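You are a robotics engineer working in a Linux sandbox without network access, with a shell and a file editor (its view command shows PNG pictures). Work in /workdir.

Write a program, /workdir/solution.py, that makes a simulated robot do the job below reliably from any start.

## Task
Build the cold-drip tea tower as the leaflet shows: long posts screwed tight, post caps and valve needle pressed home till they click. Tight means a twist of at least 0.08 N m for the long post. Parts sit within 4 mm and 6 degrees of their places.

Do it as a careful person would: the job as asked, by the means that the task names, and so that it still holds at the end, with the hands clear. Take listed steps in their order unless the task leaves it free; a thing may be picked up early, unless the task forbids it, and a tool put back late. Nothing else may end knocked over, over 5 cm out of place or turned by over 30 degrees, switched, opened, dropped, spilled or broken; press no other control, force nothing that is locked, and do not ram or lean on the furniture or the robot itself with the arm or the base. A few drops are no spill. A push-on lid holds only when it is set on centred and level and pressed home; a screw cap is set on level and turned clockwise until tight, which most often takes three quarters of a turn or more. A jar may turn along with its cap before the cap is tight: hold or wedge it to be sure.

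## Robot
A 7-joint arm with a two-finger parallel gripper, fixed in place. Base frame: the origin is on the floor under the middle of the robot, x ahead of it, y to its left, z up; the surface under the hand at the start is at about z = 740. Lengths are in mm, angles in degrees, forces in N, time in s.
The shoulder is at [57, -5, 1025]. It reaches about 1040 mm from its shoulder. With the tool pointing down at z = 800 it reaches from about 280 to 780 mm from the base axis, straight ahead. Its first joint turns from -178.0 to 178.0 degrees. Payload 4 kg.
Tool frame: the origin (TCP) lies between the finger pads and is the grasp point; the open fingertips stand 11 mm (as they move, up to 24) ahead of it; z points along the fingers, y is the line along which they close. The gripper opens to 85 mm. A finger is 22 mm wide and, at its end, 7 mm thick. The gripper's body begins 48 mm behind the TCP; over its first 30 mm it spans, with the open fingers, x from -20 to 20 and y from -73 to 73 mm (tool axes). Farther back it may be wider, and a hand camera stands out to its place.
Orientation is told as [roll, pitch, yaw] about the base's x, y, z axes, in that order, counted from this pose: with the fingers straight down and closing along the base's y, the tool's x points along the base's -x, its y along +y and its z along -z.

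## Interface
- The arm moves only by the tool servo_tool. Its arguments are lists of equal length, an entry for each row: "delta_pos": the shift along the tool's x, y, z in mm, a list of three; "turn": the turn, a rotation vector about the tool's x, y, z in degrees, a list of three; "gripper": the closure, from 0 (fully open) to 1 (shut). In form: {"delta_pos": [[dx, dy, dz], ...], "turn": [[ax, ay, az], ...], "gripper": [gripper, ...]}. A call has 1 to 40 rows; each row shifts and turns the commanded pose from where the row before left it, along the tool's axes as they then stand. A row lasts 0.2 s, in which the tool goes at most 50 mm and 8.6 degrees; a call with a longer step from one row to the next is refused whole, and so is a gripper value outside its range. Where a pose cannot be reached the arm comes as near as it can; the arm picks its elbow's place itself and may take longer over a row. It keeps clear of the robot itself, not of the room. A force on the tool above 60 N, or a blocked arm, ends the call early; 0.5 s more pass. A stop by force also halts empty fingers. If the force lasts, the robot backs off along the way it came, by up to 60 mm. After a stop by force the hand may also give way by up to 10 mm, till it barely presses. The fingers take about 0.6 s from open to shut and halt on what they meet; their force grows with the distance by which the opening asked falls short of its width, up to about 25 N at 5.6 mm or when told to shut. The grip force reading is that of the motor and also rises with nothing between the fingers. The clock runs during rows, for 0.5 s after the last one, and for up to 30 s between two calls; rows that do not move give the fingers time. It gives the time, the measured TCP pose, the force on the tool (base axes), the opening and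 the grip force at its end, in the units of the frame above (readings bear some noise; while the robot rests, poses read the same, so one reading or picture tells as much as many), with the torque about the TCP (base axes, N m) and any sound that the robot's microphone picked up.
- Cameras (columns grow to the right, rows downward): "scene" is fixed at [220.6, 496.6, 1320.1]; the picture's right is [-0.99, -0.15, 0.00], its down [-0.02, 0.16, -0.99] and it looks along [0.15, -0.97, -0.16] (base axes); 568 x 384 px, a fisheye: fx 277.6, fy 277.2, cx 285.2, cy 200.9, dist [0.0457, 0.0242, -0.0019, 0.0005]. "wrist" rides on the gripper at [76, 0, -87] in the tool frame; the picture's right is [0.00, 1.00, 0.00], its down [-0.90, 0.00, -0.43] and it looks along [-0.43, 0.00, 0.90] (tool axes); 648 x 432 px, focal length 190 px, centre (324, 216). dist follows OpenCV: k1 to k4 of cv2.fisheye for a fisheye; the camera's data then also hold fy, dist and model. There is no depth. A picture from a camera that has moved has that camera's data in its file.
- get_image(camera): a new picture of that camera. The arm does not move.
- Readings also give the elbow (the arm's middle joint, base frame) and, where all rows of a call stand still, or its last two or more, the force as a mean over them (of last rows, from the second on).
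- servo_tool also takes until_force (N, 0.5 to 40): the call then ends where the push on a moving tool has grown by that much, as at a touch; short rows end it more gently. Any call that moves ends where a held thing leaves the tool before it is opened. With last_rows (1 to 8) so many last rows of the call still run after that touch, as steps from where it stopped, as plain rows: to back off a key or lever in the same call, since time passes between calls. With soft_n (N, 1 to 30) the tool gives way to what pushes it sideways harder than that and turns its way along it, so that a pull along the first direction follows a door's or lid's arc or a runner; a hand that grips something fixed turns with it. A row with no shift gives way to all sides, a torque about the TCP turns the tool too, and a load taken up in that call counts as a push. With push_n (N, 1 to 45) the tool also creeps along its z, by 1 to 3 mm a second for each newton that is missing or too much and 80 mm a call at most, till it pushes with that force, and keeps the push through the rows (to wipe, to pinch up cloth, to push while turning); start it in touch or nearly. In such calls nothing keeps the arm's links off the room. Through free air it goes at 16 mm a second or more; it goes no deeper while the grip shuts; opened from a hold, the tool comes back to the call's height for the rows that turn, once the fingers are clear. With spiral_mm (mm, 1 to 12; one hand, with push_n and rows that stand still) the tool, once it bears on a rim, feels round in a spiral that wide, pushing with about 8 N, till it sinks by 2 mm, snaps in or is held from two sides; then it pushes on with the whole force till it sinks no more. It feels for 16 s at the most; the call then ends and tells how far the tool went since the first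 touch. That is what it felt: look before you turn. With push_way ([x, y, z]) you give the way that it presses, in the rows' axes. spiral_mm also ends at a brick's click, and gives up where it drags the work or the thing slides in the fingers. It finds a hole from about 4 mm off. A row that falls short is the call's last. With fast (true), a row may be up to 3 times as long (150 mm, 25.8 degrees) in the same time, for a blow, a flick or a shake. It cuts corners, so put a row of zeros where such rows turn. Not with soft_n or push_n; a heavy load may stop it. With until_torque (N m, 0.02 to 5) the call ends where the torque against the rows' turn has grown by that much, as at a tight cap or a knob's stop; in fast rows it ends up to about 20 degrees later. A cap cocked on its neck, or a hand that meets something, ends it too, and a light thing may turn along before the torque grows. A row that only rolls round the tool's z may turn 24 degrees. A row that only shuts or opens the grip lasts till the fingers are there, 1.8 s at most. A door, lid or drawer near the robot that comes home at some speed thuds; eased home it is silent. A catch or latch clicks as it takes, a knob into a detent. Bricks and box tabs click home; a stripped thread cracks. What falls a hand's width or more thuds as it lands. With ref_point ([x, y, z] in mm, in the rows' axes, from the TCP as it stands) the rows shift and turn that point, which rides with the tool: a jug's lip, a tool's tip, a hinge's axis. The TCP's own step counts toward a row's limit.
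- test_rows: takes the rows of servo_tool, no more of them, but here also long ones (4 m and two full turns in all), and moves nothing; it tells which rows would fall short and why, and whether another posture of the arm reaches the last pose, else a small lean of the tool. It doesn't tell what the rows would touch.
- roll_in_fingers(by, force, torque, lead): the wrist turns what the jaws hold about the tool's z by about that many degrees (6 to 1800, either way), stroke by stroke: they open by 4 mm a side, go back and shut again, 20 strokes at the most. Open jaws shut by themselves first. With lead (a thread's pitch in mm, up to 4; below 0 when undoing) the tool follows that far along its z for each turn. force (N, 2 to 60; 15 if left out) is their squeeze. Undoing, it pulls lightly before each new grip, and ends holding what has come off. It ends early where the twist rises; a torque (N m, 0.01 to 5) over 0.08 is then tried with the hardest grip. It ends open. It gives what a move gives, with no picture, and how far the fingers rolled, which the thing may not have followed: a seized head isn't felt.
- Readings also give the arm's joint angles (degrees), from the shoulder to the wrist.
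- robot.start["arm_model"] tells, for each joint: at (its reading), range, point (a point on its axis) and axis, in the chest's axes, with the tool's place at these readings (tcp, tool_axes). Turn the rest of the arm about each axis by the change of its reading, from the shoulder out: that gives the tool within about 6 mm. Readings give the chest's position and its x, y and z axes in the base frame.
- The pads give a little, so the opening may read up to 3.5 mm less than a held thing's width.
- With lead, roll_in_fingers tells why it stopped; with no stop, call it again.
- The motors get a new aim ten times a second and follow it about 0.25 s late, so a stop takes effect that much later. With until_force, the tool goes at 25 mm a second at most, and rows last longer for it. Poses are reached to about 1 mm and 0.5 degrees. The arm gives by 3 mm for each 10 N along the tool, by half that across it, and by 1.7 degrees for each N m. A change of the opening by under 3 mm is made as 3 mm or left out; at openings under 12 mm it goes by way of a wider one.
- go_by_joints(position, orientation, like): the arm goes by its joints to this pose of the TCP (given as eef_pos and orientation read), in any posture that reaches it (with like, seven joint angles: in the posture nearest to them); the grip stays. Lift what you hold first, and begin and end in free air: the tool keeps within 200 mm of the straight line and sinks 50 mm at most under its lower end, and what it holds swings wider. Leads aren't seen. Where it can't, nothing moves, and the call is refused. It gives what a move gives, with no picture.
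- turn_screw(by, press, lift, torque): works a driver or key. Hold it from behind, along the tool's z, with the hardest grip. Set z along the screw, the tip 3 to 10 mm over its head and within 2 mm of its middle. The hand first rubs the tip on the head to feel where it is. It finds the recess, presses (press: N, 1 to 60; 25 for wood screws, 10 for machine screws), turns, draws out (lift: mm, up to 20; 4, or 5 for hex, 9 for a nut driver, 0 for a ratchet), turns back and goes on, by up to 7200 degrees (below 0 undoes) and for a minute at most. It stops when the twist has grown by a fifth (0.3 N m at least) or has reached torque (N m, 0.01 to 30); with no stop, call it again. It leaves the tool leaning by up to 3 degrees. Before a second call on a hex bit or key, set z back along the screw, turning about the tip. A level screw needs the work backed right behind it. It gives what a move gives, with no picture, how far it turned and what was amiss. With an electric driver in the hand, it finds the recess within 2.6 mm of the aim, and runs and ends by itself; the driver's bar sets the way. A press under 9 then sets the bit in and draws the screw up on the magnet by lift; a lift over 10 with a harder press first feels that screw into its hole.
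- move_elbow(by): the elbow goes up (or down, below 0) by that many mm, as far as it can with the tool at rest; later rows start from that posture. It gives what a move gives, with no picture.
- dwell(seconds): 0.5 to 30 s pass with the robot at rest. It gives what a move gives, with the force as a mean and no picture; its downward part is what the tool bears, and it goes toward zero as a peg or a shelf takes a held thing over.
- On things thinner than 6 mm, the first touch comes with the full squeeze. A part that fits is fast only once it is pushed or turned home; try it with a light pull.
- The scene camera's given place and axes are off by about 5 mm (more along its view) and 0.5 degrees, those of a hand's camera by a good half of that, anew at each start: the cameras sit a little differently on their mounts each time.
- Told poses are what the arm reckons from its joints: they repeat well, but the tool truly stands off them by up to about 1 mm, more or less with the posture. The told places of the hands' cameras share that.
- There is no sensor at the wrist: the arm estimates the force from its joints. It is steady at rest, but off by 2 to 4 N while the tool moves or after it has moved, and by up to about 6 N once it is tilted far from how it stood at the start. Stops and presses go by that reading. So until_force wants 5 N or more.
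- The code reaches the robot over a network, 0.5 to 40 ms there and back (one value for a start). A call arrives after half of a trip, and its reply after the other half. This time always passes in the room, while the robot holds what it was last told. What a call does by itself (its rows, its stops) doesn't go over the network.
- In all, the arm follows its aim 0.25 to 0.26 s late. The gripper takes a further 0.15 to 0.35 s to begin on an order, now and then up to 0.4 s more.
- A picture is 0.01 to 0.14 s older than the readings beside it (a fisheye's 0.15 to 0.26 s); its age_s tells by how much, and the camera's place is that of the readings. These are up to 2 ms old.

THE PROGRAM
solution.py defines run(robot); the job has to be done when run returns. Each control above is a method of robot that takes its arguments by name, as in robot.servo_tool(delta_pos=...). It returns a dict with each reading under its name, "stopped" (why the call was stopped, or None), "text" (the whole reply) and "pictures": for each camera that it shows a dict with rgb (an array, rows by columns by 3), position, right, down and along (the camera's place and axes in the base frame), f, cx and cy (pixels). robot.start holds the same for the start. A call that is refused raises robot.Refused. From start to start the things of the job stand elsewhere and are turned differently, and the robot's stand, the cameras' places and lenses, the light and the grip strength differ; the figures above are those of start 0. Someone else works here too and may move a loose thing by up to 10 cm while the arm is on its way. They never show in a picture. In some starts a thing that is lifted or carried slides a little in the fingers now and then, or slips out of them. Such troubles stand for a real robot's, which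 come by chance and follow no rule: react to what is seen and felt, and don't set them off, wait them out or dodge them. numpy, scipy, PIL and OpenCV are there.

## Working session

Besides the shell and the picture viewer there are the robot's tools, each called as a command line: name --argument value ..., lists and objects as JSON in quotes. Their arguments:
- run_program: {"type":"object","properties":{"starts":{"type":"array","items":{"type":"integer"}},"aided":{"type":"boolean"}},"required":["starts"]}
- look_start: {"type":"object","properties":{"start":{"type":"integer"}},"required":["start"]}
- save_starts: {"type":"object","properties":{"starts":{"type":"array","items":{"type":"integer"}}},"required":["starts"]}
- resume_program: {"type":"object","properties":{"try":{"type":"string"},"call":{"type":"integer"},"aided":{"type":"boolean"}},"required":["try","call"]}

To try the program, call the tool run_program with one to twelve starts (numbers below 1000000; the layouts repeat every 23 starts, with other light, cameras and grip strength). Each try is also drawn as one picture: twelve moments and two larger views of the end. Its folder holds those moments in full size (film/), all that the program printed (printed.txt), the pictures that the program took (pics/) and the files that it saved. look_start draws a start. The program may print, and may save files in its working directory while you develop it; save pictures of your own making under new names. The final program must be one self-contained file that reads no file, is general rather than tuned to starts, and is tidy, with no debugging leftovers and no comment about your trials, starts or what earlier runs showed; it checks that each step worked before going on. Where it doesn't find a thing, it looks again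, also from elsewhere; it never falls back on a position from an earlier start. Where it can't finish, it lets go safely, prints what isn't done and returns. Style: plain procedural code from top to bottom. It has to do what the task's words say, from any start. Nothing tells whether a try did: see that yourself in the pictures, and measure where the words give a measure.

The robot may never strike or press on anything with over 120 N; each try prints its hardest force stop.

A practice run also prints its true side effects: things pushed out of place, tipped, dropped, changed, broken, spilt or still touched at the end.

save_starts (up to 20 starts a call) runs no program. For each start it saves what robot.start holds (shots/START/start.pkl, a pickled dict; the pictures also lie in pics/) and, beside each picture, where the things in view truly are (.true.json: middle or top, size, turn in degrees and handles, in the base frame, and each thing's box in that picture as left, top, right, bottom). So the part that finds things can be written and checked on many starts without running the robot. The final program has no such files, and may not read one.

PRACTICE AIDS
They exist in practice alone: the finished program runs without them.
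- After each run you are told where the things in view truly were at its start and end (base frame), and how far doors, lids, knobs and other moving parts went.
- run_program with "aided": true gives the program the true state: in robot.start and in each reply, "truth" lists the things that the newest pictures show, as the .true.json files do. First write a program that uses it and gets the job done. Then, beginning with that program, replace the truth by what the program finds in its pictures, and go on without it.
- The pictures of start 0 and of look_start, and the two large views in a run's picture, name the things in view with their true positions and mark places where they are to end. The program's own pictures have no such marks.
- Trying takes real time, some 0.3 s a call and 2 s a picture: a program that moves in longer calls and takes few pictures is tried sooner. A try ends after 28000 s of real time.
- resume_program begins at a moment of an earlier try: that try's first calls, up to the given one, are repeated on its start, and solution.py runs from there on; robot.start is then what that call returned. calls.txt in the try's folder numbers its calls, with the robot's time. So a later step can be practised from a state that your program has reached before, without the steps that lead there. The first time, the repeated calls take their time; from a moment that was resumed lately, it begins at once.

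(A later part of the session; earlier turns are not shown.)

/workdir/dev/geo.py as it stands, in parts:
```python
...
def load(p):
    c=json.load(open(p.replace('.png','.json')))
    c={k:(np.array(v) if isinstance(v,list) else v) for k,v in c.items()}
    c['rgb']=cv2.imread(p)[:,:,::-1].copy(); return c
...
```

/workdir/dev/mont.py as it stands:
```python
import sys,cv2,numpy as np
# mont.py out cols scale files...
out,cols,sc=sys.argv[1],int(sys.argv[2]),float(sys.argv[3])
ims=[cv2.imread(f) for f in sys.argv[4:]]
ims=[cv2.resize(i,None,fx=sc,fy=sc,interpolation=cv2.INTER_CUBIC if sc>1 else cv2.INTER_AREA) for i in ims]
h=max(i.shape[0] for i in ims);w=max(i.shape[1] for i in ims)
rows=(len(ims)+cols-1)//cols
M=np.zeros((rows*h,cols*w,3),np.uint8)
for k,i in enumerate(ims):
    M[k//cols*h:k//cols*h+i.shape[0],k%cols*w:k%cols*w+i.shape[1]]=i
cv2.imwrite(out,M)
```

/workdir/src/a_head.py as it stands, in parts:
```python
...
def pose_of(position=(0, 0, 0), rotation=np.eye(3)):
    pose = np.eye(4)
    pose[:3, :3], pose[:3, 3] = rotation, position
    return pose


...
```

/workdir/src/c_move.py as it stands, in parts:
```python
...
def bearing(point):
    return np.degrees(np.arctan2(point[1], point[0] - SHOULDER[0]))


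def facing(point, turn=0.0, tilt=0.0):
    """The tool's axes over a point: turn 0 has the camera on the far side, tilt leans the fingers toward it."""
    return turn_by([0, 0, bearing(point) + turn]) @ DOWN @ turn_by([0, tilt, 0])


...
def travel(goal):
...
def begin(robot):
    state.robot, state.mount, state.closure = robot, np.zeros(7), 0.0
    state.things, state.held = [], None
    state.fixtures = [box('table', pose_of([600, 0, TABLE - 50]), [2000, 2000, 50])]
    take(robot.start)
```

run_program --starts '[0,1,4]' --aided true

```text
start 0: the program ran to its end; ended at 23 s after 20 calls; force stops 0; side effects: none; picture: runs/013_start0/film.png
truly, at the start (base frame, mm): tower base middle [523.0, -44.0, 757.0], turned -90.0 degrees; short post middle [465.0, 362.0, 791.0], turned 74.0 degrees; short post middle [513.0, 348.0, 791.0], turned 74.0 degrees; short post middle [561.0, 334.0, 791.0], turned 74.0 degrees; shelf ring middle [401.0, 168.0, 747.0], turned 111.0 degrees; shelf ring middle [627.0, 207.0, 747.0], turned 174.0 degrees; glass carafe middle [765.0, -150.0, 779.0], turned -96.0 degrees; carafe funnel middle [670.0, 52.0, 748.0], turned 20.0 degrees; short leaf glass middle [588.0, -519.0, 776.0], turned -136.0 degrees; tall water glass middle [801.0, -289.0, 787.0], turned 45.0 degrees; stemmed leaf filter middle [442.0, -524.0, 777.0], turned 58.0 degrees; drip spreader middle [464.0, -360.0, 748.0], turned 108.0 degrees; ice grid middle [532.0, -191.0, 773.0], turned 80.0 degrees; wooden lid middle [430.0, -258.0, 748.0], turned -175.0 degrees; long post middle [478.0, 408.0, 827.0], turned 74.0 degrees; post cap middle [672.0, -132.0, 750.0], turned 172.0 degrees
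truly, at the end (base frame, mm): tower base middle [523.0, -44.0, 757.0], turned -90.0 degrees; short post middle [465.0, 362.0, 791.0], turned 74.0 degrees; short post middle [513.0, 348.0, 791.0], turned 74.0 degrees; short post middle [561.0, 334.0, 791.0], turned 74.0 degrees; shelf ring middle [401.0, 168.0, 747.0], turned 111.0 degrees; shelf ring middle [627.0, 207.0, 747.0], turned 174.0 degrees; glass carafe middle [765.0, -150.0, 779.0], turned -96.0 degrees; carafe funnel middle [670.0, 52.0, 748.0], turned 20.0 degrees; short leaf glass middle [588.0, -519.0, 776.0], turned -136.0 degrees; tall water glass middle [801.0, -289.0, 787.0], turned 45.0 degrees; stemmed leaf filter middle [442.0, -524.0, 777.0], turned 58.0 degrees; drip spreader middle [464.0, -360.0, 748.0], turned 108.0 degrees; ice grid middle [532.0, -191.0, 773.0], turned 80.0 degrees; wooden lid middle [430.0, -258.0, 748.0], turned -175.0 degrees; long post middle [478.0, 408.0, 827.0], turned 74.0 degrees; post cap middle [672.0, -132.0, 750.0], turned 172.0 degrees
[620.7, -440.4, 956.1] [-59.8, 55.2, -43.6, 50.2, 23.7, 65.8, 30.9]

start 1: the program ran to its end; ended at 26 s after 20 calls; force stops 0; side effects: none; picture: runs/013_start1/film.png
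truly, at the start (base frame, mm): tower base middle [564.0, 30.0, 757.0], turned -90.0 degrees; short post middle [464.0, 425.0, 791.0], turned 80.0 degrees; short post middle [513.0, 416.0, 791.0], turned 80.0 degrees; short post middle [563.0, 408.0, 791.0], turned 80.0 degrees; shelf ring middle [457.0, 251.0, 747.0], turned 107.0 degrees; shelf ring middle [682.0, 272.0, 747.0], turned -96.0 degrees; glass carafe middle [754.0, -54.0, 779.0], turned 149.0 degrees; carafe funnel middle [394.0, 88.0, 748.0], turned -172.0 degrees; short leaf glass middle [777.0, -175.0, 776.0], turned -109.0 degrees; tall water glass middle [654.0, -478.0, 770.0], turned 2.0 degrees; stemmed leaf filter middle [492.0, -170.0, 777.0], turned -22.0 degrees; drip spreader middle [453.0, -285.0, 748.0], turned -107.0 degrees; ice grid middle [743.0, -377.0, 773.0], turned -102.0 degrees; wooden lid middle [393.0, -158.0, 748.0], turned 91.0 degrees; long post middle [472.0, 472.0, 827.0], turned 80.0 degrees; post cap middle [605.0, -176.0, 750.0], turned -90.0 degrees
truly, at the end (base frame, mm): tower base middle [564.0, 30.0, 757.0], turned -90.0 degrees; short post middle [464.0, 425.0, 791.0], turned 80.0 degrees; short post middle [513.0, 416.0, 791.0], turned 80.0 degrees; short post middle [563.0, 408.0, 791.0], turned 80.0 degrees; shelf ring middle [457.0, 251.0, 747.0], turned 107.0 degrees; shelf ring middle [682.0, 272.0, 747.0], turned -96.0 degrees; glass carafe middle [754.0, -54.0, 779.0], turned 149.0 degrees; carafe funnel middle [394.0, 88.0, 748.0], turned -172.0 degrees; short leaf glass middle [777.0, -175.0, 776.0], turned -109.0 degrees; tall water glass middle [654.0, -478.0, 770.0], turned 2.0 degrees; stemmed leaf filter middle [492.0, -170.0, 777.0],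 turned -22.0 degrees; drip spreader middle [453.0, -285.0, 748.0], turned -107.0 degrees; ice grid middle [743.0, -377.0, 773.0], turned -102.0 degrees; wooden lid middle [393.0, -158.0, 748.0], turned 91.0 degrees; long post middle [472.0, 472.0, 827.0], turned 80.0 degrees; post cap middle [605.0, -176.0, 750.0], turned -90.0 degrees
[620.0, -438.8, 955.9] [-43.1, 48.7, 4.3, 52.3, -20.7, 64.8, 52.0]

start 4: the program ran to its end; ended at 24 s after 20 calls; force stops 0; side effects: none; picture: runs/013_start4/film.png
truly, at the start (base frame, mm): tower base middle [488.0, 11.0, 757.0], turned 103.0 degrees; short post middle [497.0, 390.0, 791.0], turned 97.0 degrees; short post middle [547.0, 396.0, 791.0], turned 97.0 degrees; short post middle [597.0, 402.0, 791.0], turned 97.0 degrees; shelf ring middle [399.0, 242.0, 747.0], turned 110.0 degrees; shelf ring middle [601.0, 242.0, 747.0], turned 161.0 degrees; glass carafe middle [554.0, -180.0, 779.0], turned 95.0 degrees; carafe funnel middle [790.0, -275.0, 748.0], turned -2.0 degrees; short leaf glass middle [529.0, -297.0, 767.0], turned -114.0 degrees; tall water glass middle [558.0, -448.0, 787.0], turned -8.0 degrees; stemmed leaf filter middle [323.0, -375.0, 777.0], turned -108.0 degrees; drip spreader middle [447.0, -296.0, 748.0], turned -107.0 degrees; ice grid middle [464.0, -157.0, 773.0], turned -96.0 degrees; wooden lid middle [367.0, -174.0, 748.0], turned 125.0 degrees; long post middle [492.0, 438.0, 827.0], turned 97.0 degrees; post cap middle [317.0, 70.0, 750.0], turned -14.0 degrees
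truly, at the end (base frame, mm): tower base middle [488.0, 11.0, 757.0], turned 103.0 degrees; short post middle [497.0, 390.0, 791.0], turned 97.0 degrees; short post middle [547.0, 396.0, 791.0], turned 97.0 degrees; short post middle [597.0, 402.0, 791.0], turned 97.0 degrees; shelf ring middle [399.0, 242.0, 747.0], turned 110.0 degrees; shelf ring middle [601.0, 242.0, 747.0], turned 161.0 degrees; glass carafe middle [554.0, -180.0, 779.0], turned 95.0 degrees; carafe funnel middle [790.0, -275.0, 748.0], turned -2.0 degrees; short leaf glass middle [529.0, -297.0, 767.0], turned -114.0 degrees; tall water glass middle [558.0, -448.0, 787.0], turned -8.0 degrees; stemmed leaf filter middle [323.0, -375.0, 777.0], turned -108.0 degrees; drip spreader middle [447.0, -296.0, 748.0], turned -107.0 degrees; ice grid middle [464.0, -157.0, 773.0], turned -96.0 degrees; wooden lid middle [367.0, -174.0, 748.0], turned 125.0 degrees; long post middle [492.0, 438.0, 827.0], turned 97.0 degrees; post cap middle [317.0, 70.0, 750.0], turned -14.0 degrees
[619.6, -439.3, 954.9] [-54.2, 51.2, -25.2, 51.3, 6.1, 63.4, 38.9]
```

```bash
cd /workdir && python dev/mont.py v/a.png 3 0.8 runs/013_start4/pics/00[1-9]_wrist.png; ls runs/013_start4/pics runs/013_start4
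```

```text
runs/013_start4:
calls.txt
film
film.png
pics
printed.txt
solution.py
truth.pkl

runs/013_start4/pics:
000_scene.json
000_scene.png
000_wrist.json
000_wrist.png
003_wrist.json
003_wrist.png
005_wrist.json
005_wrist.png
007_wrist.json
007_wrist.png
010_wrist.json
010_wrist.png
012_wrist.json
012_wrist.png
014_wrist.json
014_wrist.png
017_wrist.json
017_wrist.png
019_wrist.json
019_wrist.png
021_wrist.json
021_wrist.png
024_wrist.json
024_wrist.png
```

View /workdir/v/a.png

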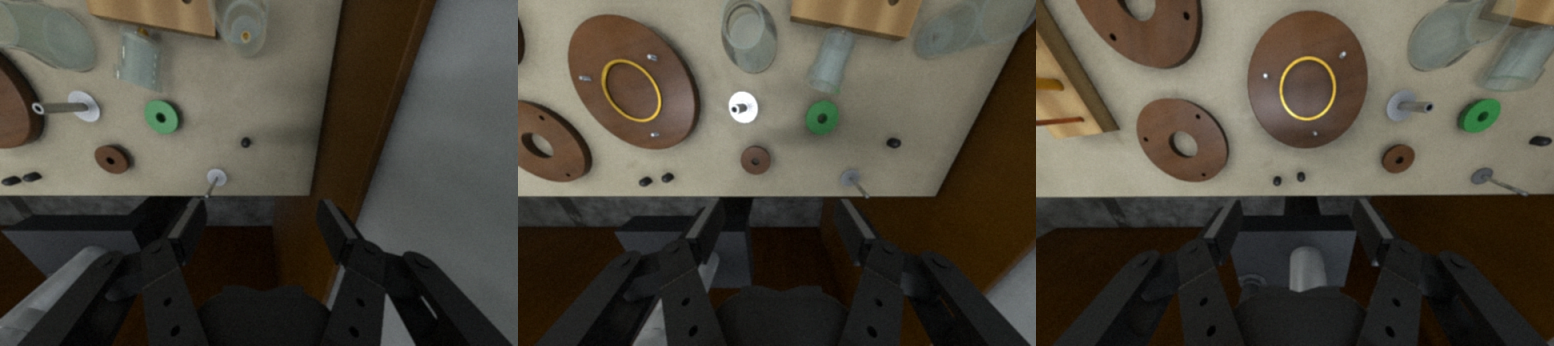

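```bash
cd /workdir && python dev/mont.py v/a.png 3 0.8 $(ls runs/013_start4/pics/*_wrist.png | tail -7)
```

```text
(no output)
```

View /workdir/v/a.png

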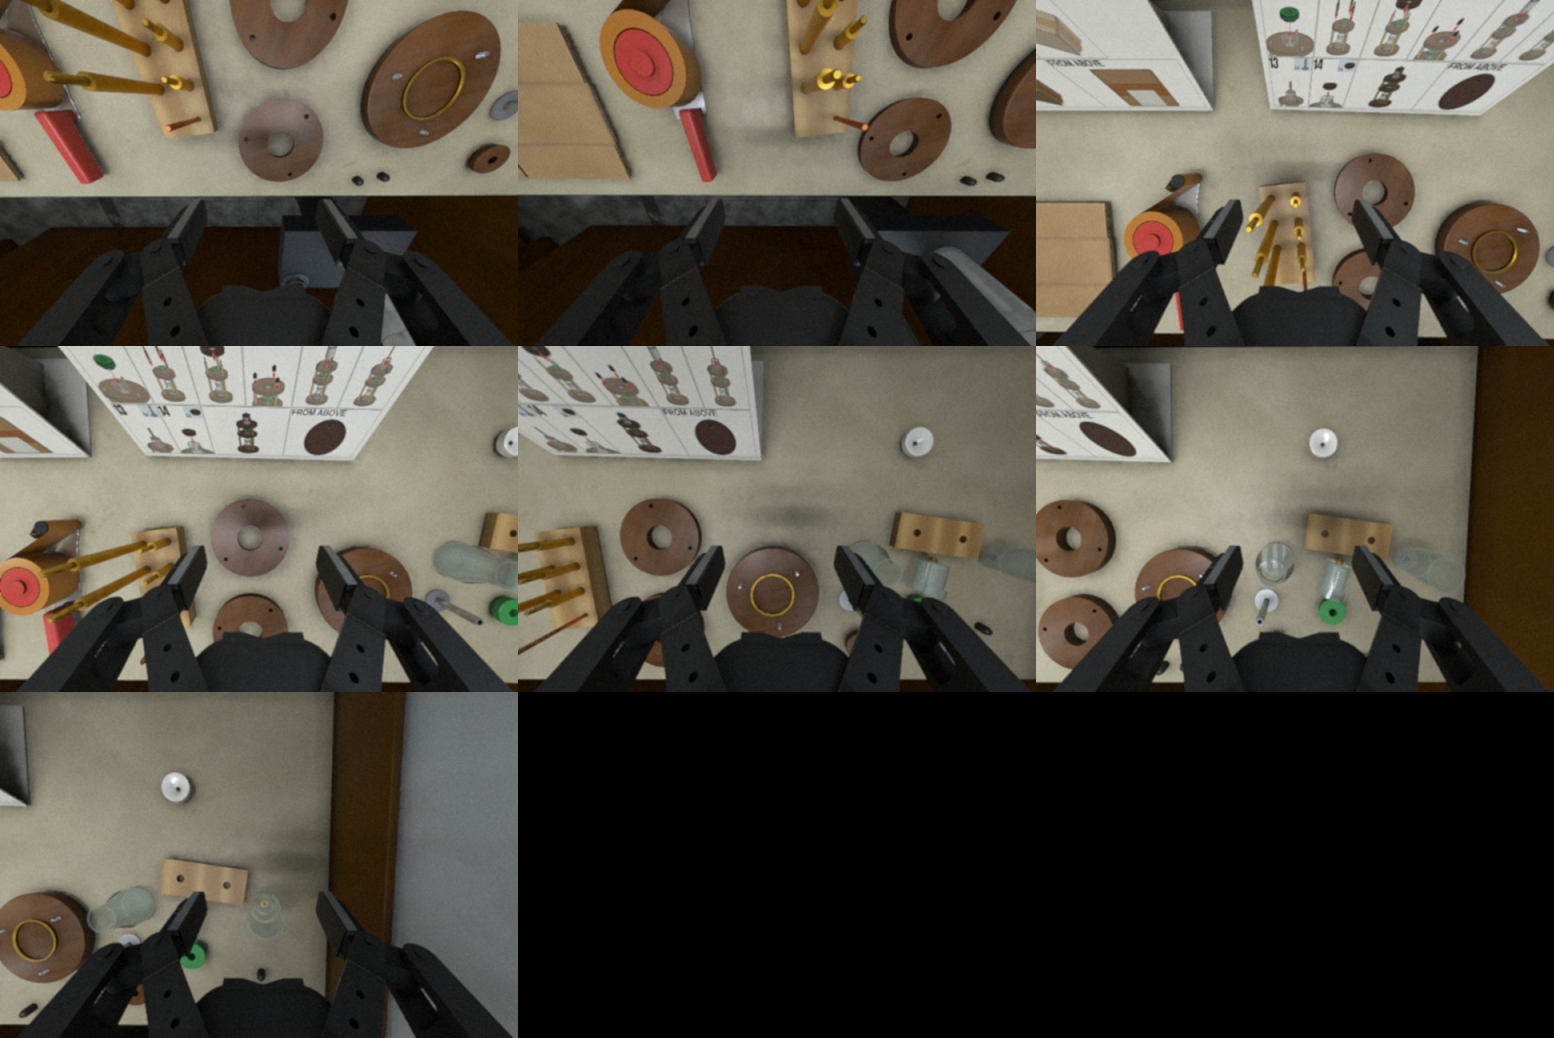

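```bash
cd /workdir && python - <<'E'
import pickle
t=pickle.load(open('runs/013_start4/truth.pkl','rb'))
d={(x['name'],tuple(x['centre'])):x for x in t}
for k,x in d.items(): print(k,x['size'],x['yaw'],x['tilt'],x['foot_top_z'])
E
cat > dev/t2.py <<'E'

import pickle
def run(robot):
    begin(robot)
    truth=[]
    for x,tilt,ys in ((390,0,(-470,-220,30,280)),(490,14,(500,330,90,-150,-400)),(650,22,(-420,-200,20,260))):
        for y in ys:
            p=np.array([x,y,960.])
            travel(pose_of(p,facing(p,-bearing(p),tilt)))
            r=robot.get_image(camera='wrist'); truth+=r.get('truth',[])
    pickle.dump(truth,open('truth.pkl','wb'))
E
cat src/a_head.py src/b_fit.py src/c_move.py dev/t2.py > solution.py
```

```text
('tower base', (488.0, 11.0, 757.0)) [190.0, 190.0, 35.0] 103.0 0 [740.0, 775.0]
('short post', (497.0, 390.0, 791.0)) [16.0, 16.0, 91.0] 97.0 0 [746.0, 837.0]
('short post', (547.0, 396.0, 791.0)) [16.0, 16.0, 91.0] 97.0 0 [746.0, 837.0]
('short post', (597.0, 402.0, 791.0)) [16.0, 16.0, 91.0] 97.0 0 [746.0, 837.0]
('shelf ring', (399.0, 242.0, 747.0)) [155.0, 155.0, 15.0] 110.0 0 [740.0, 755.0]
('shelf ring', (601.0, 242.0, 747.0)) [155.0, 155.0, 15.0] 161.0 0 [740.0, 755.0]
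('glass carafe', (554.0, -180.0, 779.0)) [76.0, 76.0, 78.0] 95.0 0 [740.0, 818.0]
('carafe funnel', (790.0, -275.0, 748.0)) [54.0, 54.0, 17.0] -2.0 0 [740.0, 757.0]
('short leaf glass', (529.0, -297.0, 767.0)) [59.0, 59.0, 72.0] -114.0 84 [722.0, 813.0]
('tall water glass', (558.0, -448.0, 787.0)) [59.0, 59.0, 94.0] -8.0 0 [740.0, 834.0]
('stemmed leaf filter', (323.0, -375.0, 777.0)) [41.0, 41.0, 74.0] -108.0 0 [740.0, 814.0]
('drip spreader', (447.0, -296.0, 748.0)) [57.0, 57.0, 17.0] -107.0 0 [740.0, 757.0]
('ice grid', (464.0, -157.0, 773.0)) [50.0, 50.0, 66.0] -96.0 0 [740.0, 806.0]
('wooden lid', (367.0, -174.0, 748.0)) [60.0, 60.0, 17.0] 125.0 0 [740.0, 757.0]
('long post', (492.0, 438.0, 827.0)) [16.0, 16.0, 162.0] 97.0 0 [746.0, 908.0]
('post cap', (317.0, 70.0, 750.0)) [19.0, 19.0, 21.0] -14.0 0 [740.0, 761.0]
('long post', (542.0, 444.0, 827.0)) [16.0, 16.0, 162.0] 97.0 0 [746.0, 908.0]
```

run_program --starts '[23,24,26,27,28,31,32,33,34,39,40,41]' --aided true

```text
start 23: the program ran to its end; ended at 30 s after 26 calls; force stops 0; side effects: none; picture: runs/014_start23/film.png
truly, at the start (base frame, mm): tower base middle [523.0, -44.0, 757.0], turned -90.0 degrees; short post middle [465.0, 362.0, 791.0], turned 74.0 degrees; short post middle [513.0, 348.0, 791.0], turned 74.0 degrees; short post middle [561.0, 334.0, 791.0], turned 74.0 degrees; shelf ring middle [401.0, 168.0, 747.0], turned 111.0 degrees; shelf ring middle [627.0, 207.0, 747.0], turned 174.0 degrees; glass carafe middle [765.0, -150.0, 779.0], turned -96.0 degrees; carafe funnel middle [670.0, 52.0, 748.0], turned 20.0 degrees; short leaf glass middle [588.0, -519.0, 776.0], turned -136.0 degrees; tall water glass middle [801.0, -289.0, 787.0], turned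 45.0 degrees; stemmed leaf filter middle [442.0, -524.0, 777.0], turned 58.0 degrees; drip spreader middle [464.0, -360.0, 748.0], turned 108.0 degrees; ice grid middle [532.0, -191.0, 773.0], turned 80.0 degrees; wooden lid middle [430.0, -258.0, 748.0], turned -175.0 degrees; long post middle [478.0, 408.0, 827.0], turned 74.0 degrees; post cap middle [672.0, -132.0, 750.0], turned 172.0 degrees
truly, at the end (base frame, mm): tower base middle [523.0, -44.0, 757.0], turned -90.0 degrees; short post middle [465.0, 362.0, 791.0], turned 74.0 degrees; short post middle [513.0, 348.0, 791.0], turned 74.0 degrees; short post middle [561.0, 334.0, 791.0], turned 74.0 degrees; shelf ring middle [401.0, 168.0, 747.0], turned 111.0 degrees; shelf ring middle [627.0, 207.0, 747.0], turned 174.0 degrees; glass carafe middle [765.0, -150.0, 779.0], turned -96.0 degrees; carafe funnel middle [670.0, 52.0, 748.0], turned 20.0 degrees; short leaf glass middle [588.0, -519.0, 776.0], turned -136.0 degrees; tall water glass middle [801.0, -289.0, 787.0], turned 45.0 degrees; stemmed leaf filter middle [442.0, -524.0, 777.0], turned 58.0 degrees; drip spreader middle [464.0, -360.0, 748.0], turned 108.0 degrees; ice grid middle [532.0, -191.0, 773.0], turned 80.0 degrees; wooden lid middle [430.0, -258.0, 748.0], turned -175.0 degrees; long post middle [478.0, 408.0, 827.0], turned 74.0 degrees; post cap middle [672.0, -132.0, 750.0], turned 172.0 degrees

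start 24: the program ran to its end; ended at 29 s after 26 calls; force stops 0; side effects: none; picture: runs/014_start24/film.png
truly, at the start (base frame, mm): tower base middle [564.0, 30.0, 757.0], turned -90.0 degrees; short post middle [464.0, 425.0, 791.0], turned 80.0 degrees; short post middle [513.0, 416.0, 791.0], turned 80.0 degrees; short post middle [563.0, 408.0, 791.0], turned 80.0 degrees; shelf ring middle [457.0, 251.0, 747.0], turned 107.0 degrees; shelf ring middle [682.0, 272.0, 747.0], turned -96.0 degrees; glass carafe middle [754.0, -54.0, 779.0], turned 149.0 degrees; carafe funnel middle [394.0, 88.0, 748.0], turned -172.0 degrees; short leaf glass middle [777.0, -175.0, 776.0], turned -109.0 degrees; tall water glass middle [654.0, -478.0, 770.0], turned 2.0 degrees; stemmed leaf filter middle [492.0, -170.0, 777.0], turned -22.0 degrees; drip spreader middle [453.0, -285.0, 748.0], turned -107.0 degrees; ice grid middle [743.0, -377.0, 773.0], turned -102.0 degrees; wooden lid middle [393.0, -158.0, 748.0], turned 91.0 degrees; long post middle [472.0, 472.0, 827.0], turned 80.0 degrees; post cap middle [605.0, -176.0, 750.0], turned -90.0 degrees
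truly, at the end (base frame, mm): tower base middle [564.0, 30.0, 757.0], turned -90.0 degrees; short post middle [464.0, 425.0, 791.0], turned 80.0 degrees; short post middle [513.0, 416.0, 791.0], turned 80.0 degrees; short post middle [563.0, 408.0, 791.0], turned 80.0 degrees; shelf ring middle [457.0, 251.0, 747.0], turned 107.0 degrees; shelf ring middle [682.0, 272.0, 747.0], turned -96.0 degrees; glass carafe middle [754.0, -54.0, 779.0], turned 149.0 degrees; carafe funnel middle [394.0, 88.0, 748.0], turned -172.0 degrees; short leaf glass middle [777.0, -175.0, 776.0], turned -109.0 degrees; tall water glass middle [654.0, -478.0, 770.0], turned 2.0 degrees; stemmed leaf filter middle [492.0, -170.0, 777.0], turned -22.0 degrees; drip spreader middle [453.0, -285.0, 748.0], turned -107.0 degrees; ice grid middle [743.0, -377.0, 773.0], turned -102.0 degrees; wooden lid middle [393.0, -158.0, 748.0], turned 91.0 degrees; long post middle [472.0, 472.0, 827.0], turned 80.0 degrees; post cap middle [605.0, -176.0, 750.0], turned -90.0 degrees

start 26: the program ran to its end; ended at 29 s after 26 calls; force stops 0; side effects: none; picture: runs/014_start26/film.png
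truly, at the start (base frame, mm): tower base middle [581.0, -85.0, 757.0], turned -92.0 degrees; short post middle [456.0, 308.0, 791.0], turned 103.0 degrees; short post middle [505.0, 320.0, 791.0], turned 103.0 degrees; short post middle [553.0, 331.0, 791.0], turned 103.0 degrees; shelf ring middle [443.0, 135.0, 747.0], turned 111.0 degrees; shelf ring middle [638.0, 157.0, 747.0], turned 164.0 degrees; glass carafe middle [485.0, -257.0, 779.0], turned 8.0 degrees; carafe funnel middle [383.0, -39.0, 748.0], turned 131.0 degrees; short leaf glass middle [688.0, -249.0, 776.0], turned -61.0 degrees; tall water glass middle [693.0, -571.0, 787.0], turned -22.0 degrees; stemmed leaf filter middle [526.0, -499.0, 777.0], turned 129.0 degrees; drip spreader middle [376.0, -301.0, 748.0], turned -25.0 degrees; ice grid middle [806.0, -227.0, 773.0], turned -99.0 degrees; wooden lid middle [474.0, -416.0, 748.0], turned 77.0 degrees; long post middle [445.0, 355.0, 827.0], turned 103.0 degrees; post cap middle [391.0, -169.0, 750.0], turned 43.0 degrees
truly, at the end (base frame, mm): tower base middle [581.0, -85.0, 757.0], turned -92.0 degrees; short post middle [456.0, 308.0, 791.0], turned 103.0 degrees; short post middle [505.0, 320.0, 791.0], turned 103.0 degrees; short post middle [553.0, 331.0, 791.0], turned 103.0 degrees; shelf ring middle [443.0, 135.0, 747.0], turned 111.0 degrees; shelf ring middle [638.0, 157.0, 747.0], turned 164.0 degrees; glass carafe middle [485.0, -257.0, 779.0], turned 8.0 degrees; carafe funnel middle [383.0, -39.0, 748.0], turned 131.0 degrees; short leaf glass middle [688.0, -249.0, 776.0], turned -61.0 degrees; tall water glass middle [693.0, -571.0, 787.0], turned -22.0 degrees; stemmed leaf filter middle [526.0, -499.0, 777.0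], turned 129.0 degrees; drip spreader middle [376.0, -301.0, 748.0], turned -25.0 degrees; ice grid middle [806.0, -227.0, 773.0], turned -99.0 degrees; wooden lid middle [474.0, -416.0, 748.0], turned 77.0 degrees; long post middle [445.0, 355.0, 827.0], turned 103.0 degrees; post cap middle [391.0, -169.0, 750.0], turned 43.0 degrees

start 27: the program ran to its end; ended at 30 s after 26 calls; force stops 0; side effects: none; picture: runs/014_start27/film.png
truly, at the start (base frame, mm): tower base middle [488.0, 11.0, 757.0], turned 103.0 degrees; short post middle [497.0, 390.0, 791.0], turned 97.0 degrees; short post middle [547.0, 396.0, 791.0], turned 97.0 degrees; short post middle [597.0, 402.0, 791.0], turned 97.0 degrees; shelf ring middle [399.0, 242.0, 747.0], turned 110.0 degrees; shelf ring middle [601.0, 242.0, 747.0], turned 161.0 degrees; glass carafe middle [554.0, -180.0, 779.0], turned 95.0 degrees; carafe funnel middle [790.0, -275.0, 748.0], turned -2.0 degrees; short leaf glass middle [529.0, -297.0, 767.0], turned -114.0 degrees; tall water glass middle [558.0, -448.0, 787.0], turned -8.0 degrees; stemmed leaf filter middle [323.0, -375.0, 777.0], turned -108.0 degrees; drip spreader middle [447.0, -296.0, 748.0], turned -107.0 degrees; ice grid middle [464.0, -157.0, 773.0], turned -96.0 degrees; wooden lid middle [367.0, -174.0, 748.0], turned 125.0 degrees; long post middle [492.0, 438.0, 827.0], turned 97.0 degrees; post cap middle [317.0, 70.0, 750.0], turned -14.0 degrees
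truly, at the end (base frame, mm): tower base middle [488.0, 11.0, 757.0], turned 103.0 degrees; short post middle [497.0, 390.0, 791.0], turned 97.0 degrees; short post middle [547.0, 396.0, 791.0], turned 97.0 degrees; short post middle [597.0, 402.0, 791.0], turned 97.0 degrees; shelf ring middle [399.0, 242.0, 747.0], turned 110.0 degrees; shelf ring middle [601.0, 242.0, 747.0], turned 161.0 degrees; glass carafe middle [554.0, -180.0, 779.0], turned 95.0 degrees; carafe funnel middle [790.0, -275.0, 748.0], turned -2.0 degrees; short leaf glass middle [529.0, -297.0, 767.0], turned -114.0 degrees; tall water glass middle [558.0, -448.0, 787.0], turned -8.0 degrees; stemmed leaf filter middle [323.0, -375.0, 777.0], turned -108.0 degrees; drip spreader middle [447.0, -296.0, 748.0], turned -107.0 degrees; ice grid middle [464.0, -157.0, 773.0], turned -96.0 degrees; wooden lid middle [367.0, -174.0, 748.0], turned 125.0 degrees; long post middle [492.0, 438.0, 827.0], turned 97.0 degrees; post cap middle [317.0, 70.0, 750.0], turned -14.0 degrees

start 28: the program ran to its end; ended at 30 s after 26 calls; force stops 0; side effects: none; picture: runs/014_start28/film.png
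truly, at the start (base frame, mm): tower base middle [600.0, -22.0, 757.0], turned -88.0 degrees; short post middle [502.0, 360.0, 791.0], turned 85.0 degrees; short post middle [551.0, 356.0, 791.0], turned 85.0 degrees; short post middle [601.0, 351.0, 791.0], turned 85.0 degrees; shelf ring middle [503.0, 206.0, 747.0], turned 103.0 degrees; shelf ring middle [719.0, 208.0, 747.0], turned 161.0 degrees; glass carafe middle [841.0, -138.0, 779.0], turned 29.0 degrees; carafe funnel middle [604.0, -295.0, 748.0], turned -77.0 degrees; short leaf glass middle [563.0, -183.0, 776.0], turned -86.0 degrees; tall water glass middle [919.0, -256.0, 787.0], turned 125.0 degrees; stemmed leaf filter middle [435.0, -35.0, 777.0], turned 86.0 degrees; drip spreader middle [523.0, -295.0, 748.0], turned 83.0 degrees; ice grid middle [482.0, -422.0, 773.0], turned -69.0 degrees; wooden lid middle [423.0, -124.0, 748.0], turned -179.0 degrees; long post middle [506.0, 408.0, 827.0], turned 85.0 degrees; post cap middle [419.0, -192.0, 750.0], turned -122.0 degrees
truly, at the end (base frame, mm): tower base middle [600.0, -22.0, 757.0], turned -88.0 degrees; short post middle [502.0, 360.0, 791.0], turned 85.0 degrees; short post middle [551.0, 356.0, 791.0], turned 85.0 degrees; short post middle [601.0, 351.0, 791.0], turned 85.0 degrees; shelf ring middle [503.0, 206.0, 747.0], turned 103.0 degrees; shelf ring middle [719.0, 208.0, 747.0], turned 161.0 degrees; glass carafe middle [841.0, -138.0, 779.0], turned 29.0 degrees; carafe funnel middle [604.0, -295.0, 748.0], turned -77.0 degrees; short leaf glass middle [563.0, -183.0, 776.0], turned -86.0 degrees; tall water glass middle [919.0, -256.0, 787.0], turned 125.0 degrees; stemmed leaf filter middle [435.0, -35.0, 777.0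], turned 86.0 degrees; drip spreader middle [523.0, -295.0, 748.0], turned 83.0 degrees; ice grid middle [482.0, -422.0, 773.0], turned -69.0 degrees; wooden lid middle [423.0, -124.0, 748.0], turned -179.0 degrees; long post middle [506.0, 408.0, 827.0], turned 85.0 degrees; post cap middle [419.0, -192.0, 750.0], turned -122.0 degrees

start 31: the program ran to its end; ended at 30 s after 26 calls; force stops 0; side effects: none; picture: runs/014_start31/film.png
truly, at the start (base frame, mm): tower base middle [464.0, 80.0, 757.0], turned -90.0 degrees; short post middle [451.0, 440.0, 791.0], turned 99.0 degrees; short post middle [501.0, 448.0, 791.0], turned 99.0 degrees; short post middle [550.0, 456.0, 791.0], turned 99.0 degrees; shelf ring middle [349.0, 292.0, 747.0], turned 110.0 degrees; shelf ring middle [541.0, 292.0, 747.0], turned 160.0 degrees; glass carafe middle [619.0, 82.0, 779.0], turned -94.0 degrees; carafe funnel middle [496.0, -61.0, 748.0], turned 163.0 degrees; short leaf glass middle [437.0, -238.0, 767.0], turned -53.0 degrees; tall water glass middle [706.0, -164.0, 787.0], turned 154.0 degrees; stemmed leaf filter middle [341.0, -232.0, 777.0], turned 72.0 degrees; drip spreader middle [287.0, -145.0, 748.0], turned -129.0 degrees; ice grid middle [456.0, -396.0, 773.0], turned -63.0 degrees; wooden lid middle [645.0, -64.0, 748.0], turned 58.0 degrees; long post middle [444.0, 488.0, 827.0], turned 99.0 degrees; post cap middle [305.0, 136.0, 750.0], turned 31.0 degrees
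truly, at the end (base frame, mm): tower base middle [464.0, 80.0, 757.0], turned -90.0 degrees; short post middle [451.0, 440.0, 791.0], turned 99.0 degrees; short post middle [501.0, 448.0, 791.0], turned 99.0 degrees; short post middle [550.0, 456.0, 791.0], turned 99.0 degrees; shelf ring middle [349.0, 292.0, 747.0], turned 110.0 degrees; shelf ring middle [541.0, 292.0, 747.0], turned 160.0 degrees; glass carafe middle [619.0, 82.0, 779.0], turned -94.0 degrees; carafe funnel middle [496.0, -61.0, 748.0], turned 163.0 degrees; short leaf glass middle [437.0, -238.0, 767.0], turned -53.0 degrees; tall water glass middle [706.0, -164.0, 787.0], turned 154.0 degrees; stemmed leaf filter middle [341.0, -232.0, 777.0], turned 72.0 degrees; drip spreader middle [287.0, -145.0, 748.0], turned -129.0 degrees; ice grid middle [456.0, -396.0, 773.0], turned -63.0 degrees; wooden lid middle [645.0, -64.0, 748.0], turned 58.0 degrees; long post middle [444.0, 488.0, 827.0], turned 99.0 degrees; long post middle [493.0, 495.0, 827.0], turned 99.0 degrees

start 32: the program ran to its end; ended at 30 s after 26 calls; force stops 0; side effects: none; picture: runs/014_start32/film.png
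truly, at the start (base frame, mm): tower base middle [464.0, 80.0, 757.0], turned -90.0 degrees; short post middle [487.0, 459.0, 791.0], turned 108.0 degrees; short post middle [535.0, 474.0, 791.0], turned 108.0 degrees; short post middle [583.0, 490.0, 791.0], turned 108.0 degrees; shelf ring middle [349.0, 292.0, 747.0], turned 110.0 degrees; shelf ring middle [577.0, 308.0, 747.0], turned 168.0 degrees; glass carafe middle [647.0, 7.0, 779.0], turned 173.0 degrees; carafe funnel middle [628.0, 120.0, 748.0], turned -133.0 degrees; short leaf glass middle [524.0, -352.0, 766.0], turned -178.0 degrees; tall water glass middle [748.0, -151.0, 787.0], turned 62.0 degrees; stemmed leaf filter middle [319.0, 80.0, 777.0], turned -161.0 degrees; drip spreader middle [433.0, -82.0, 748.0], turned 142.0 degrees; ice grid middle [654.0, -84.0, 773.0], turned -65.0 degrees; wooden lid middle [448.0, -453.0, 748.0], turned -145.0 degrees; long post middle [473.0, 505.0, 827.0], turned 108.0 degrees; post cap middle [262.0, -130.0, 750.0], turned -26.0 degrees
truly, at the end (base frame, mm): tower base middle [464.0, 80.0, 757.0], turned -90.0 degrees; short post middle [487.0, 459.0, 791.0], turned 108.0 degrees; short post middle [535.0, 474.0, 791.0], turned 108.0 degrees; short post middle [583.0, 490.0, 791.0], turned 108.0 degrees; shelf ring middle [349.0, 292.0, 747.0], turned 110.0 degrees; shelf ring middle [577.0, 308.0, 747.0], turned 168.0 degrees; glass carafe middle [647.0, 7.0, 779.0], turned 173.0 degrees; carafe funnel middle [628.0, 120.0, 748.0], turned -133.0 degrees; short leaf glass middle [524.0, -352.0, 766.0], turned -178.0 degrees; tall water glass middle [748.0, -151.0, 787.0], turned 62.0 degrees; stemmed leaf filter middle [319.0, 80.0, 777.0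], turned -161.0 degrees; drip spreader middle [433.0, -82.0, 748.0], turned 142.0 degrees; ice grid middle [654.0, -84.0, 773.0], turned -65.0 degrees; wooden lid middle [448.0, -453.0, 748.0], turned -145.0 degrees; long post middle [473.0, 505.0, 827.0], turned 108.0 degrees; post cap middle [262.0, -130.0, 750.0], turned -26.0 degrees

start 33: the program ran to its end; ended at 29 s after 26 calls; force stops 0; side effects: none; picture: runs/014_start33/film.png
truly, at the start (base frame, mm): tower base middle [614.0, 30.0, 757.0], turned -90.0 degrees; short post middle [537.0, 400.0, 791.0], turned 98.0 degrees; short post middle [586.0, 408.0, 791.0], turned 98.0 degrees; short post middle [636.0, 415.0, 791.0], turned 98.0 degrees; shelf ring middle [512.0, 245.0, 747.0], turned 114.0 degrees; shelf ring middle [726.0, 235.0, 747.0], turned 175.0 degrees; glass carafe middle [863.0, -92.0, 779.0], turned 36.0 degrees; carafe funnel middle [578.0, -461.0, 748.0], turned -51.0 degrees; short leaf glass middle [466.0, -312.0, 776.0], turned -179.0 degrees; tall water glass middle [835.0, -258.0, 787.0], turned 2.0 degrees; stemmed leaf filter middle [621.0, -134.0, 777.0], turned 1.0 degrees; drip spreader middle [559.0, -275.0, 748.0], turned 95.0 degrees; ice grid middle [492.0, -442.0, 773.0], turned 75.0 degrees; wooden lid middle [458.0, -160.0, 748.0], turned 146.0 degrees; long post middle [530.0, 448.0, 827.0], turned 98.0 degrees; post cap middle [781.0, 4.0, 750.0], turned 64.0 degrees
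truly, at the end (base frame, mm): tower base middle [614.0, 30.0, 757.0], turned -90.0 degrees; short post middle [537.0, 400.0, 791.0], turned 98.0 degrees; short post middle [586.0, 408.0, 791.0], turned 98.0 degrees; short post middle [636.0, 415.0, 791.0], turned 98.0 degrees; shelf ring middle [512.0, 245.0, 747.0], turned 114.0 degrees; shelf ring middle [726.0, 235.0, 747.0], turned 175.0 degrees; glass carafe middle [863.0, -92.0, 779.0], turned 36.0 degrees; carafe funnel middle [578.0, -461.0, 748.0], turned -51.0 degrees; short leaf glass middle [466.0, -312.0, 776.0], turned -179.0 degrees; tall water glass middle [835.0, -258.0, 787.0], turned 2.0 degrees; stemmed leaf filter middle [621.0, -134.0, 777.0], turned 1.0 degrees; drip spreader middle [559.0, -275.0, 748.0], turned 95.0 degrees; ice grid middle [492.0, -442.0, 773.0], turned 75.0 degrees; wooden lid middle [458.0, -160.0, 748.0], turned 146.0 degrees; long post middle [530.0, 448.0, 827.0], turned 98.0 degrees; post cap middle [781.0, 4.0, 750.0], turned 64.0 degrees

start 34: the program ran to its end; ended at 29 s after 26 calls; force stops 0; side effects: none; picture: runs/014_start34/film.png
truly, at the start (base frame, mm): tower base middle [433.0, 70.0, 757.0], turned -84.0 degrees; short post middle [456.0, 471.0, 791.0], turned 77.0 degrees; short post middle [505.0, 460.0, 791.0], turned 77.0 degrees; short post middle [553.0, 448.0, 791.0], turned 77.0 degrees; shelf ring middle [349.0, 292.0, 747.0], turned 110.0 degrees; shelf ring middle [572.0, 292.0, 747.0], turned -165.0 degrees; glass carafe middle [508.0, -99.0, 779.0], turned -102.0 degrees; carafe funnel middle [407.0, -165.0, 748.0], turned -39.0 degrees; short leaf glass middle [663.0, 49.0, 776.0], turned -9.0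 degrees; tall water glass middle [311.0, -167.0, 787.0], turned 94.0 degrees; stemmed leaf filter middle [687.0, -200.0, 777.0], turned -6.0 degrees; drip spreader middle [545.0, -434.0, 748.0], turned -146.0 degrees; ice grid middle [353.0, -373.0, 773.0], turned -44.0 degrees; wooden lid middle [272.0, -28.0, 748.0], turned -131.0 degrees; long post middle [467.0, 518.0, 827.0], turned 77.0 degrees; post cap middle [730.0, -12.0, 750.0], turned -14.0 degrees
truly, at the end (base frame, mm): tower base middle [433.0, 70.0, 757.0], turned -84.0 degrees; short post middle [456.0, 471.0, 791.0], turned 77.0 degrees; short post middle [505.0, 460.0, 791.0], turned 77.0 degrees; short post middle [553.0, 448.0, 791.0], turned 77.0 degrees; shelf ring middle [349.0, 292.0, 747.0], turned 110.0 degrees; shelf ring middle [572.0, 292.0, 747.0], turned -165.0 degrees; glass carafe middle [508.0, -99.0, 779.0], turned -102.0 degrees; carafe funnel middle [407.0, -165.0, 748.0], turned -39.0 degrees; short leaf glass middle [663.0, 49.0, 776.0], turned -9.0 degrees; tall water glass middle [311.0, -167.0, 787.0], turned 94.0 degrees; stemmed leaf filter middle [687.0, -200.0, 777.0], turned -6.0 degrees; drip spreader middle [545.0, -434.0, 748.0], turned -146.0 degrees; ice grid middle [353.0, -373.0, 773.0], turned -44.0 degrees; wooden lid middle [272.0, -28.0, 748.0], turned -131.0 degrees; long post middle [467.0, 518.0, 827.0], turned 77.0 degrees; post cap middle [730.0, -12.0, 750.0], turned -14.0 degrees

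start 39: the program ran to its end; ended at 31 s after 26 calls; force stops 0; side effects: none; picture: runs/014_start39/film.png
truly, at the start (base frame, mm): tower base middle [540.0, -22.0, 757.0], turned -88.0 degrees; short post middle [596.0, 377.0, 791.0], turned 74.0 degrees; short post middle [645.0, 364.0, 791.0], turned 74.0 degrees; short post middle [693.0, 351.0, 791.0], turned 74.0 degrees; shelf ring middle [443.0, 196.0, 747.0], turned 109.0 degrees; shelf ring middle [645.0, 200.0, 747.0], turned 160.0 degrees; glass carafe middle [750.0, -151.0, 779.0], turned 167.0 degrees; carafe funnel middle [635.0, -221.0, 748.0], turned 41.0 degrees; short leaf glass middle [724.0, -231.0, 767.0], turned 2.0 degrees; tall water glass middle [536.0, -540.0, 787.0], turned 80.0 degrees; stemmed leaf filter middle [433.0, -207.0, 777.0], turned 116.0 degrees; drip spreader middle [376.0, 26.0, 748.0], turned -119.0 degrees; ice grid middle [435.0, -407.0, 773.0], turned -89.0 degrees; wooden lid middle [526.0, -298.0, 748.0], turned 27.0 degrees; long post middle [609.0, 424.0, 827.0], turned 74.0 degrees; post cap middle [359.0, -458.0, 750.0], turned 145.0 degrees
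truly, at the end (base frame, mm): tower base middle [540.0, -22.0, 757.0], turned -88.0 degrees; short post middle [596.0, 377.0, 791.0], turned 74.0 degrees; short post middle [645.0, 364.0, 791.0], turned 74.0 degrees; short post middle [693.0, 351.0, 791.0], turned 74.0 degrees; shelf ring middle [443.0, 196.0, 747.0], turned 109.0 degrees; shelf ring middle [645.0, 200.0, 747.0], turned 160.0 degrees; glass carafe middle [750.0, -151.0, 779.0], turned 167.0 degrees; carafe funnel middle [635.0, -221.0, 748.0], turned 41.0 degrees; short leaf glass middle [724.0, -231.0, 767.0], turned 2.0 degrees; tall water glass middle [536.0, -540.0, 787.0], turned 80.0 degrees; stemmed leaf filter middle [433.0, -207.0, 777.0], turned 116.0 degrees; drip spreader middle [376.0, 26.0, 748.0], turned -119.0 degrees; ice grid middle [435.0, -407.0, 773.0], turned -89.0 degrees; wooden lid middle [526.0, -298.0, 748.0], turned 27.0 degrees; long post middle [609.0, 424.0, 827.0], turned 74.0 degrees; long post middle [658.0, 410.0, 827.0], turned 74.0 degrees

start 40: the program crashed; ended at 6 s after 1 calls; force stops 0; side effects: none; picture: runs/014_start40/film.png
truly, at the start (base frame, mm): tower base middle [514.0, 130.0, 757.0], turned -90.0 degrees; short post middle [473.0, 523.0, 791.0], turned 111.0 degrees; short post middle [520.0, 541.0, 791.0], turned 111.0 degrees; short post middle [566.0, 558.0, 791.0], turned 111.0 degrees; shelf ring middle [387.0, 357.0, 747.0], turned -3.0 degrees; shelf ring middle [594.0, 358.0, 747.0], turned 159.0 degrees; glass carafe middle [351.0, 84.0, 779.0], turned -135.0 degrees; carafe funnel middle [520.0, -21.0, 748.0], turned 179.0 degrees; short leaf glass middle [568.0, -403.0, 776.0], turned -30.0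 degrees; tall water glass middle [339.0, -236.0, 787.0], turned 177.0 degrees; stemmed leaf filter middle [783.0, -90.0, 777.0], turned -148.0 degrees; drip spreader middle [695.0, 47.0, 748.0], turned -123.0 degrees; ice grid middle [444.0, -226.0, 773.0], turned -40.0 degrees; wooden lid middle [315.0, 190.0, 748.0], turned 107.0 degrees; long post middle [456.0, 568.0, 827.0], turned 111.0 degrees; post cap middle [520.0, -212.0, 750.0], turned 12.0 degrees
truly, at the end (base frame, mm): tower base middle [514.0, 130.0, 757.0], turned -90.0 degrees; short post middle [473.0, 523.0, 791.0], turned 111.0 degrees; short post middle [520.0, 541.0, 791.0], turned 111.0 degrees; short post middle [566.0, 558.0, 791.0], turned 111.0 degrees; shelf ring middle [387.0, 357.0, 747.0], turned -3.0 degrees; shelf ring middle [594.0, 358.0, 747.0], turned 159.0 degrees; glass carafe middle [351.0, 84.0, 779.0], turned -135.0 degrees; carafe funnel middle [520.0, -21.0, 748.0], turned 179.0 degrees; short leaf glass middle [568.0, -403.0, 776.0], turned -30.0 degrees; tall water glass middle [339.0, -236.0, 787.0], turned 177.0 degrees; stemmed leaf filter middle [783.0, -90.0, 777.0], turned -148.0 degrees; drip spreader middle [695.0, 47.0, 748.0], turned -123.0 degrees; ice grid middle [444.0, -226.0, 773.0], turned -40.0 degrees; wooden lid middle [315.0, 190.0, 748.0], turned 107.0 degrees; long post middle [456.0, 568.0, 827.0], turned 111.0 degrees; post cap middle [520.0, -212.0, 750.0], turned 12.0 degrees
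Traceback (most recent call last):
  File "solution.py", line 600, in run
    travel(pose_of(p,facing(p,-bearing(p),tilt)))
    ~~~~~~^^^^^^^^^^^^^^^^^^^^^^^^^^^^^^^^^^^^^^^
  File "solution.py", line 568, in travel
    go_through(tools)
    ~~~~~~~~~~^^^^^^^
  File "solution.py", line 543, in go_through
    raise Trouble('the arm was stopped: ' + state.reply['stopped'])
<run_path>.Trouble: the arm was stopped: stopped in row 24: the arm was blocked (hand on something outside); the commanded pose is now the measured one

start 41: the program ran to its end; ended at 29 s after 26 calls; force stops 0; side effects: none; picture: runs/014_start41/film.png
truly, at the start (base frame, mm): tower base middle [519.0, -72.0, 757.0], turned -90.0 degrees; short post middle [578.0, 316.0, 791.0], turned 80.0 degrees; short post middle [627.0, 308.0, 791.0], turned 80.0 degrees; short post middle [677.0, 299.0, 791.0], turned 80.0 degrees; shelf ring middle [473.0, 162.0, 747.0], turned 105.0 degrees; shelf ring middle [684.0, 140.0, 747.0], turned 87.0 degrees; glass carafe middle [700.0, -153.0, 779.0], turned 22.0 degrees; carafe funnel middle [721.0, -259.0, 748.0], turned -180.0 degrees; short leaf glass middle [746.0, -352.0, 767.0], turned -83.0 degrees; tall water glass middle [381.0, -556.0, 787.0], turned 16.0 degrees; stemmed leaf filter middle [398.0, -379.0, 777.0], turned -85.0 degrees; drip spreader middle [557.0, -380.0, 748.0], turned 11.0 degrees; ice grid middle [516.0, -521.0, 773.0], turned -59.0 degrees; wooden lid middle [531.0, -244.0, 748.0], turned -124.0 degrees; long post middle [587.0, 364.0, 827.0], turned 80.0 degrees; post cap middle [404.0, -282.0, 750.0], turned -105.0 degrees
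truly, at the end (base frame, mm): tower base middle [519.0, -72.0, 757.0], turned -90.0 degrees; short post middle [578.0, 316.0, 791.0], turned 80.0 degrees; short post middle [627.0, 308.0, 791.0], turned 80.0 degrees; short post middle [677.0, 299.0, 791.0], turned 80.0 degrees; shelf ring middle [473.0, 162.0, 747.0], turned 105.0 degrees; shelf ring middle [684.0, 140.0, 747.0], turned 87.0 degrees; glass carafe middle [700.0, -153.0, 779.0], turned 22.0 degrees; carafe funnel middle [721.0, -259.0, 748.0], turned -180.0 degrees; short leaf glass middle [746.0, -352.0, 767.0], turned -83.0 degrees; tall water glass middle [381.0, -556.0, 787.0], turned 16.0 degrees; stemmed leaf filter middle [398.0, -379.0, 777.0], turned -85.0 degrees; drip spreader middle [557.0, -380.0, 748.0], turned 11.0 degrees; ice grid middle [516.0, -521.0, 773.0], turned -59.0 degrees; wooden lid middle [531.0, -244.0, 748.0], turned -124.0 degrees; long post middle [587.0, 364.0, 827.0], turned 80.0 degrees; post cap middle [404.0, -282.0, 750.0], turned -105.0 degrees
```

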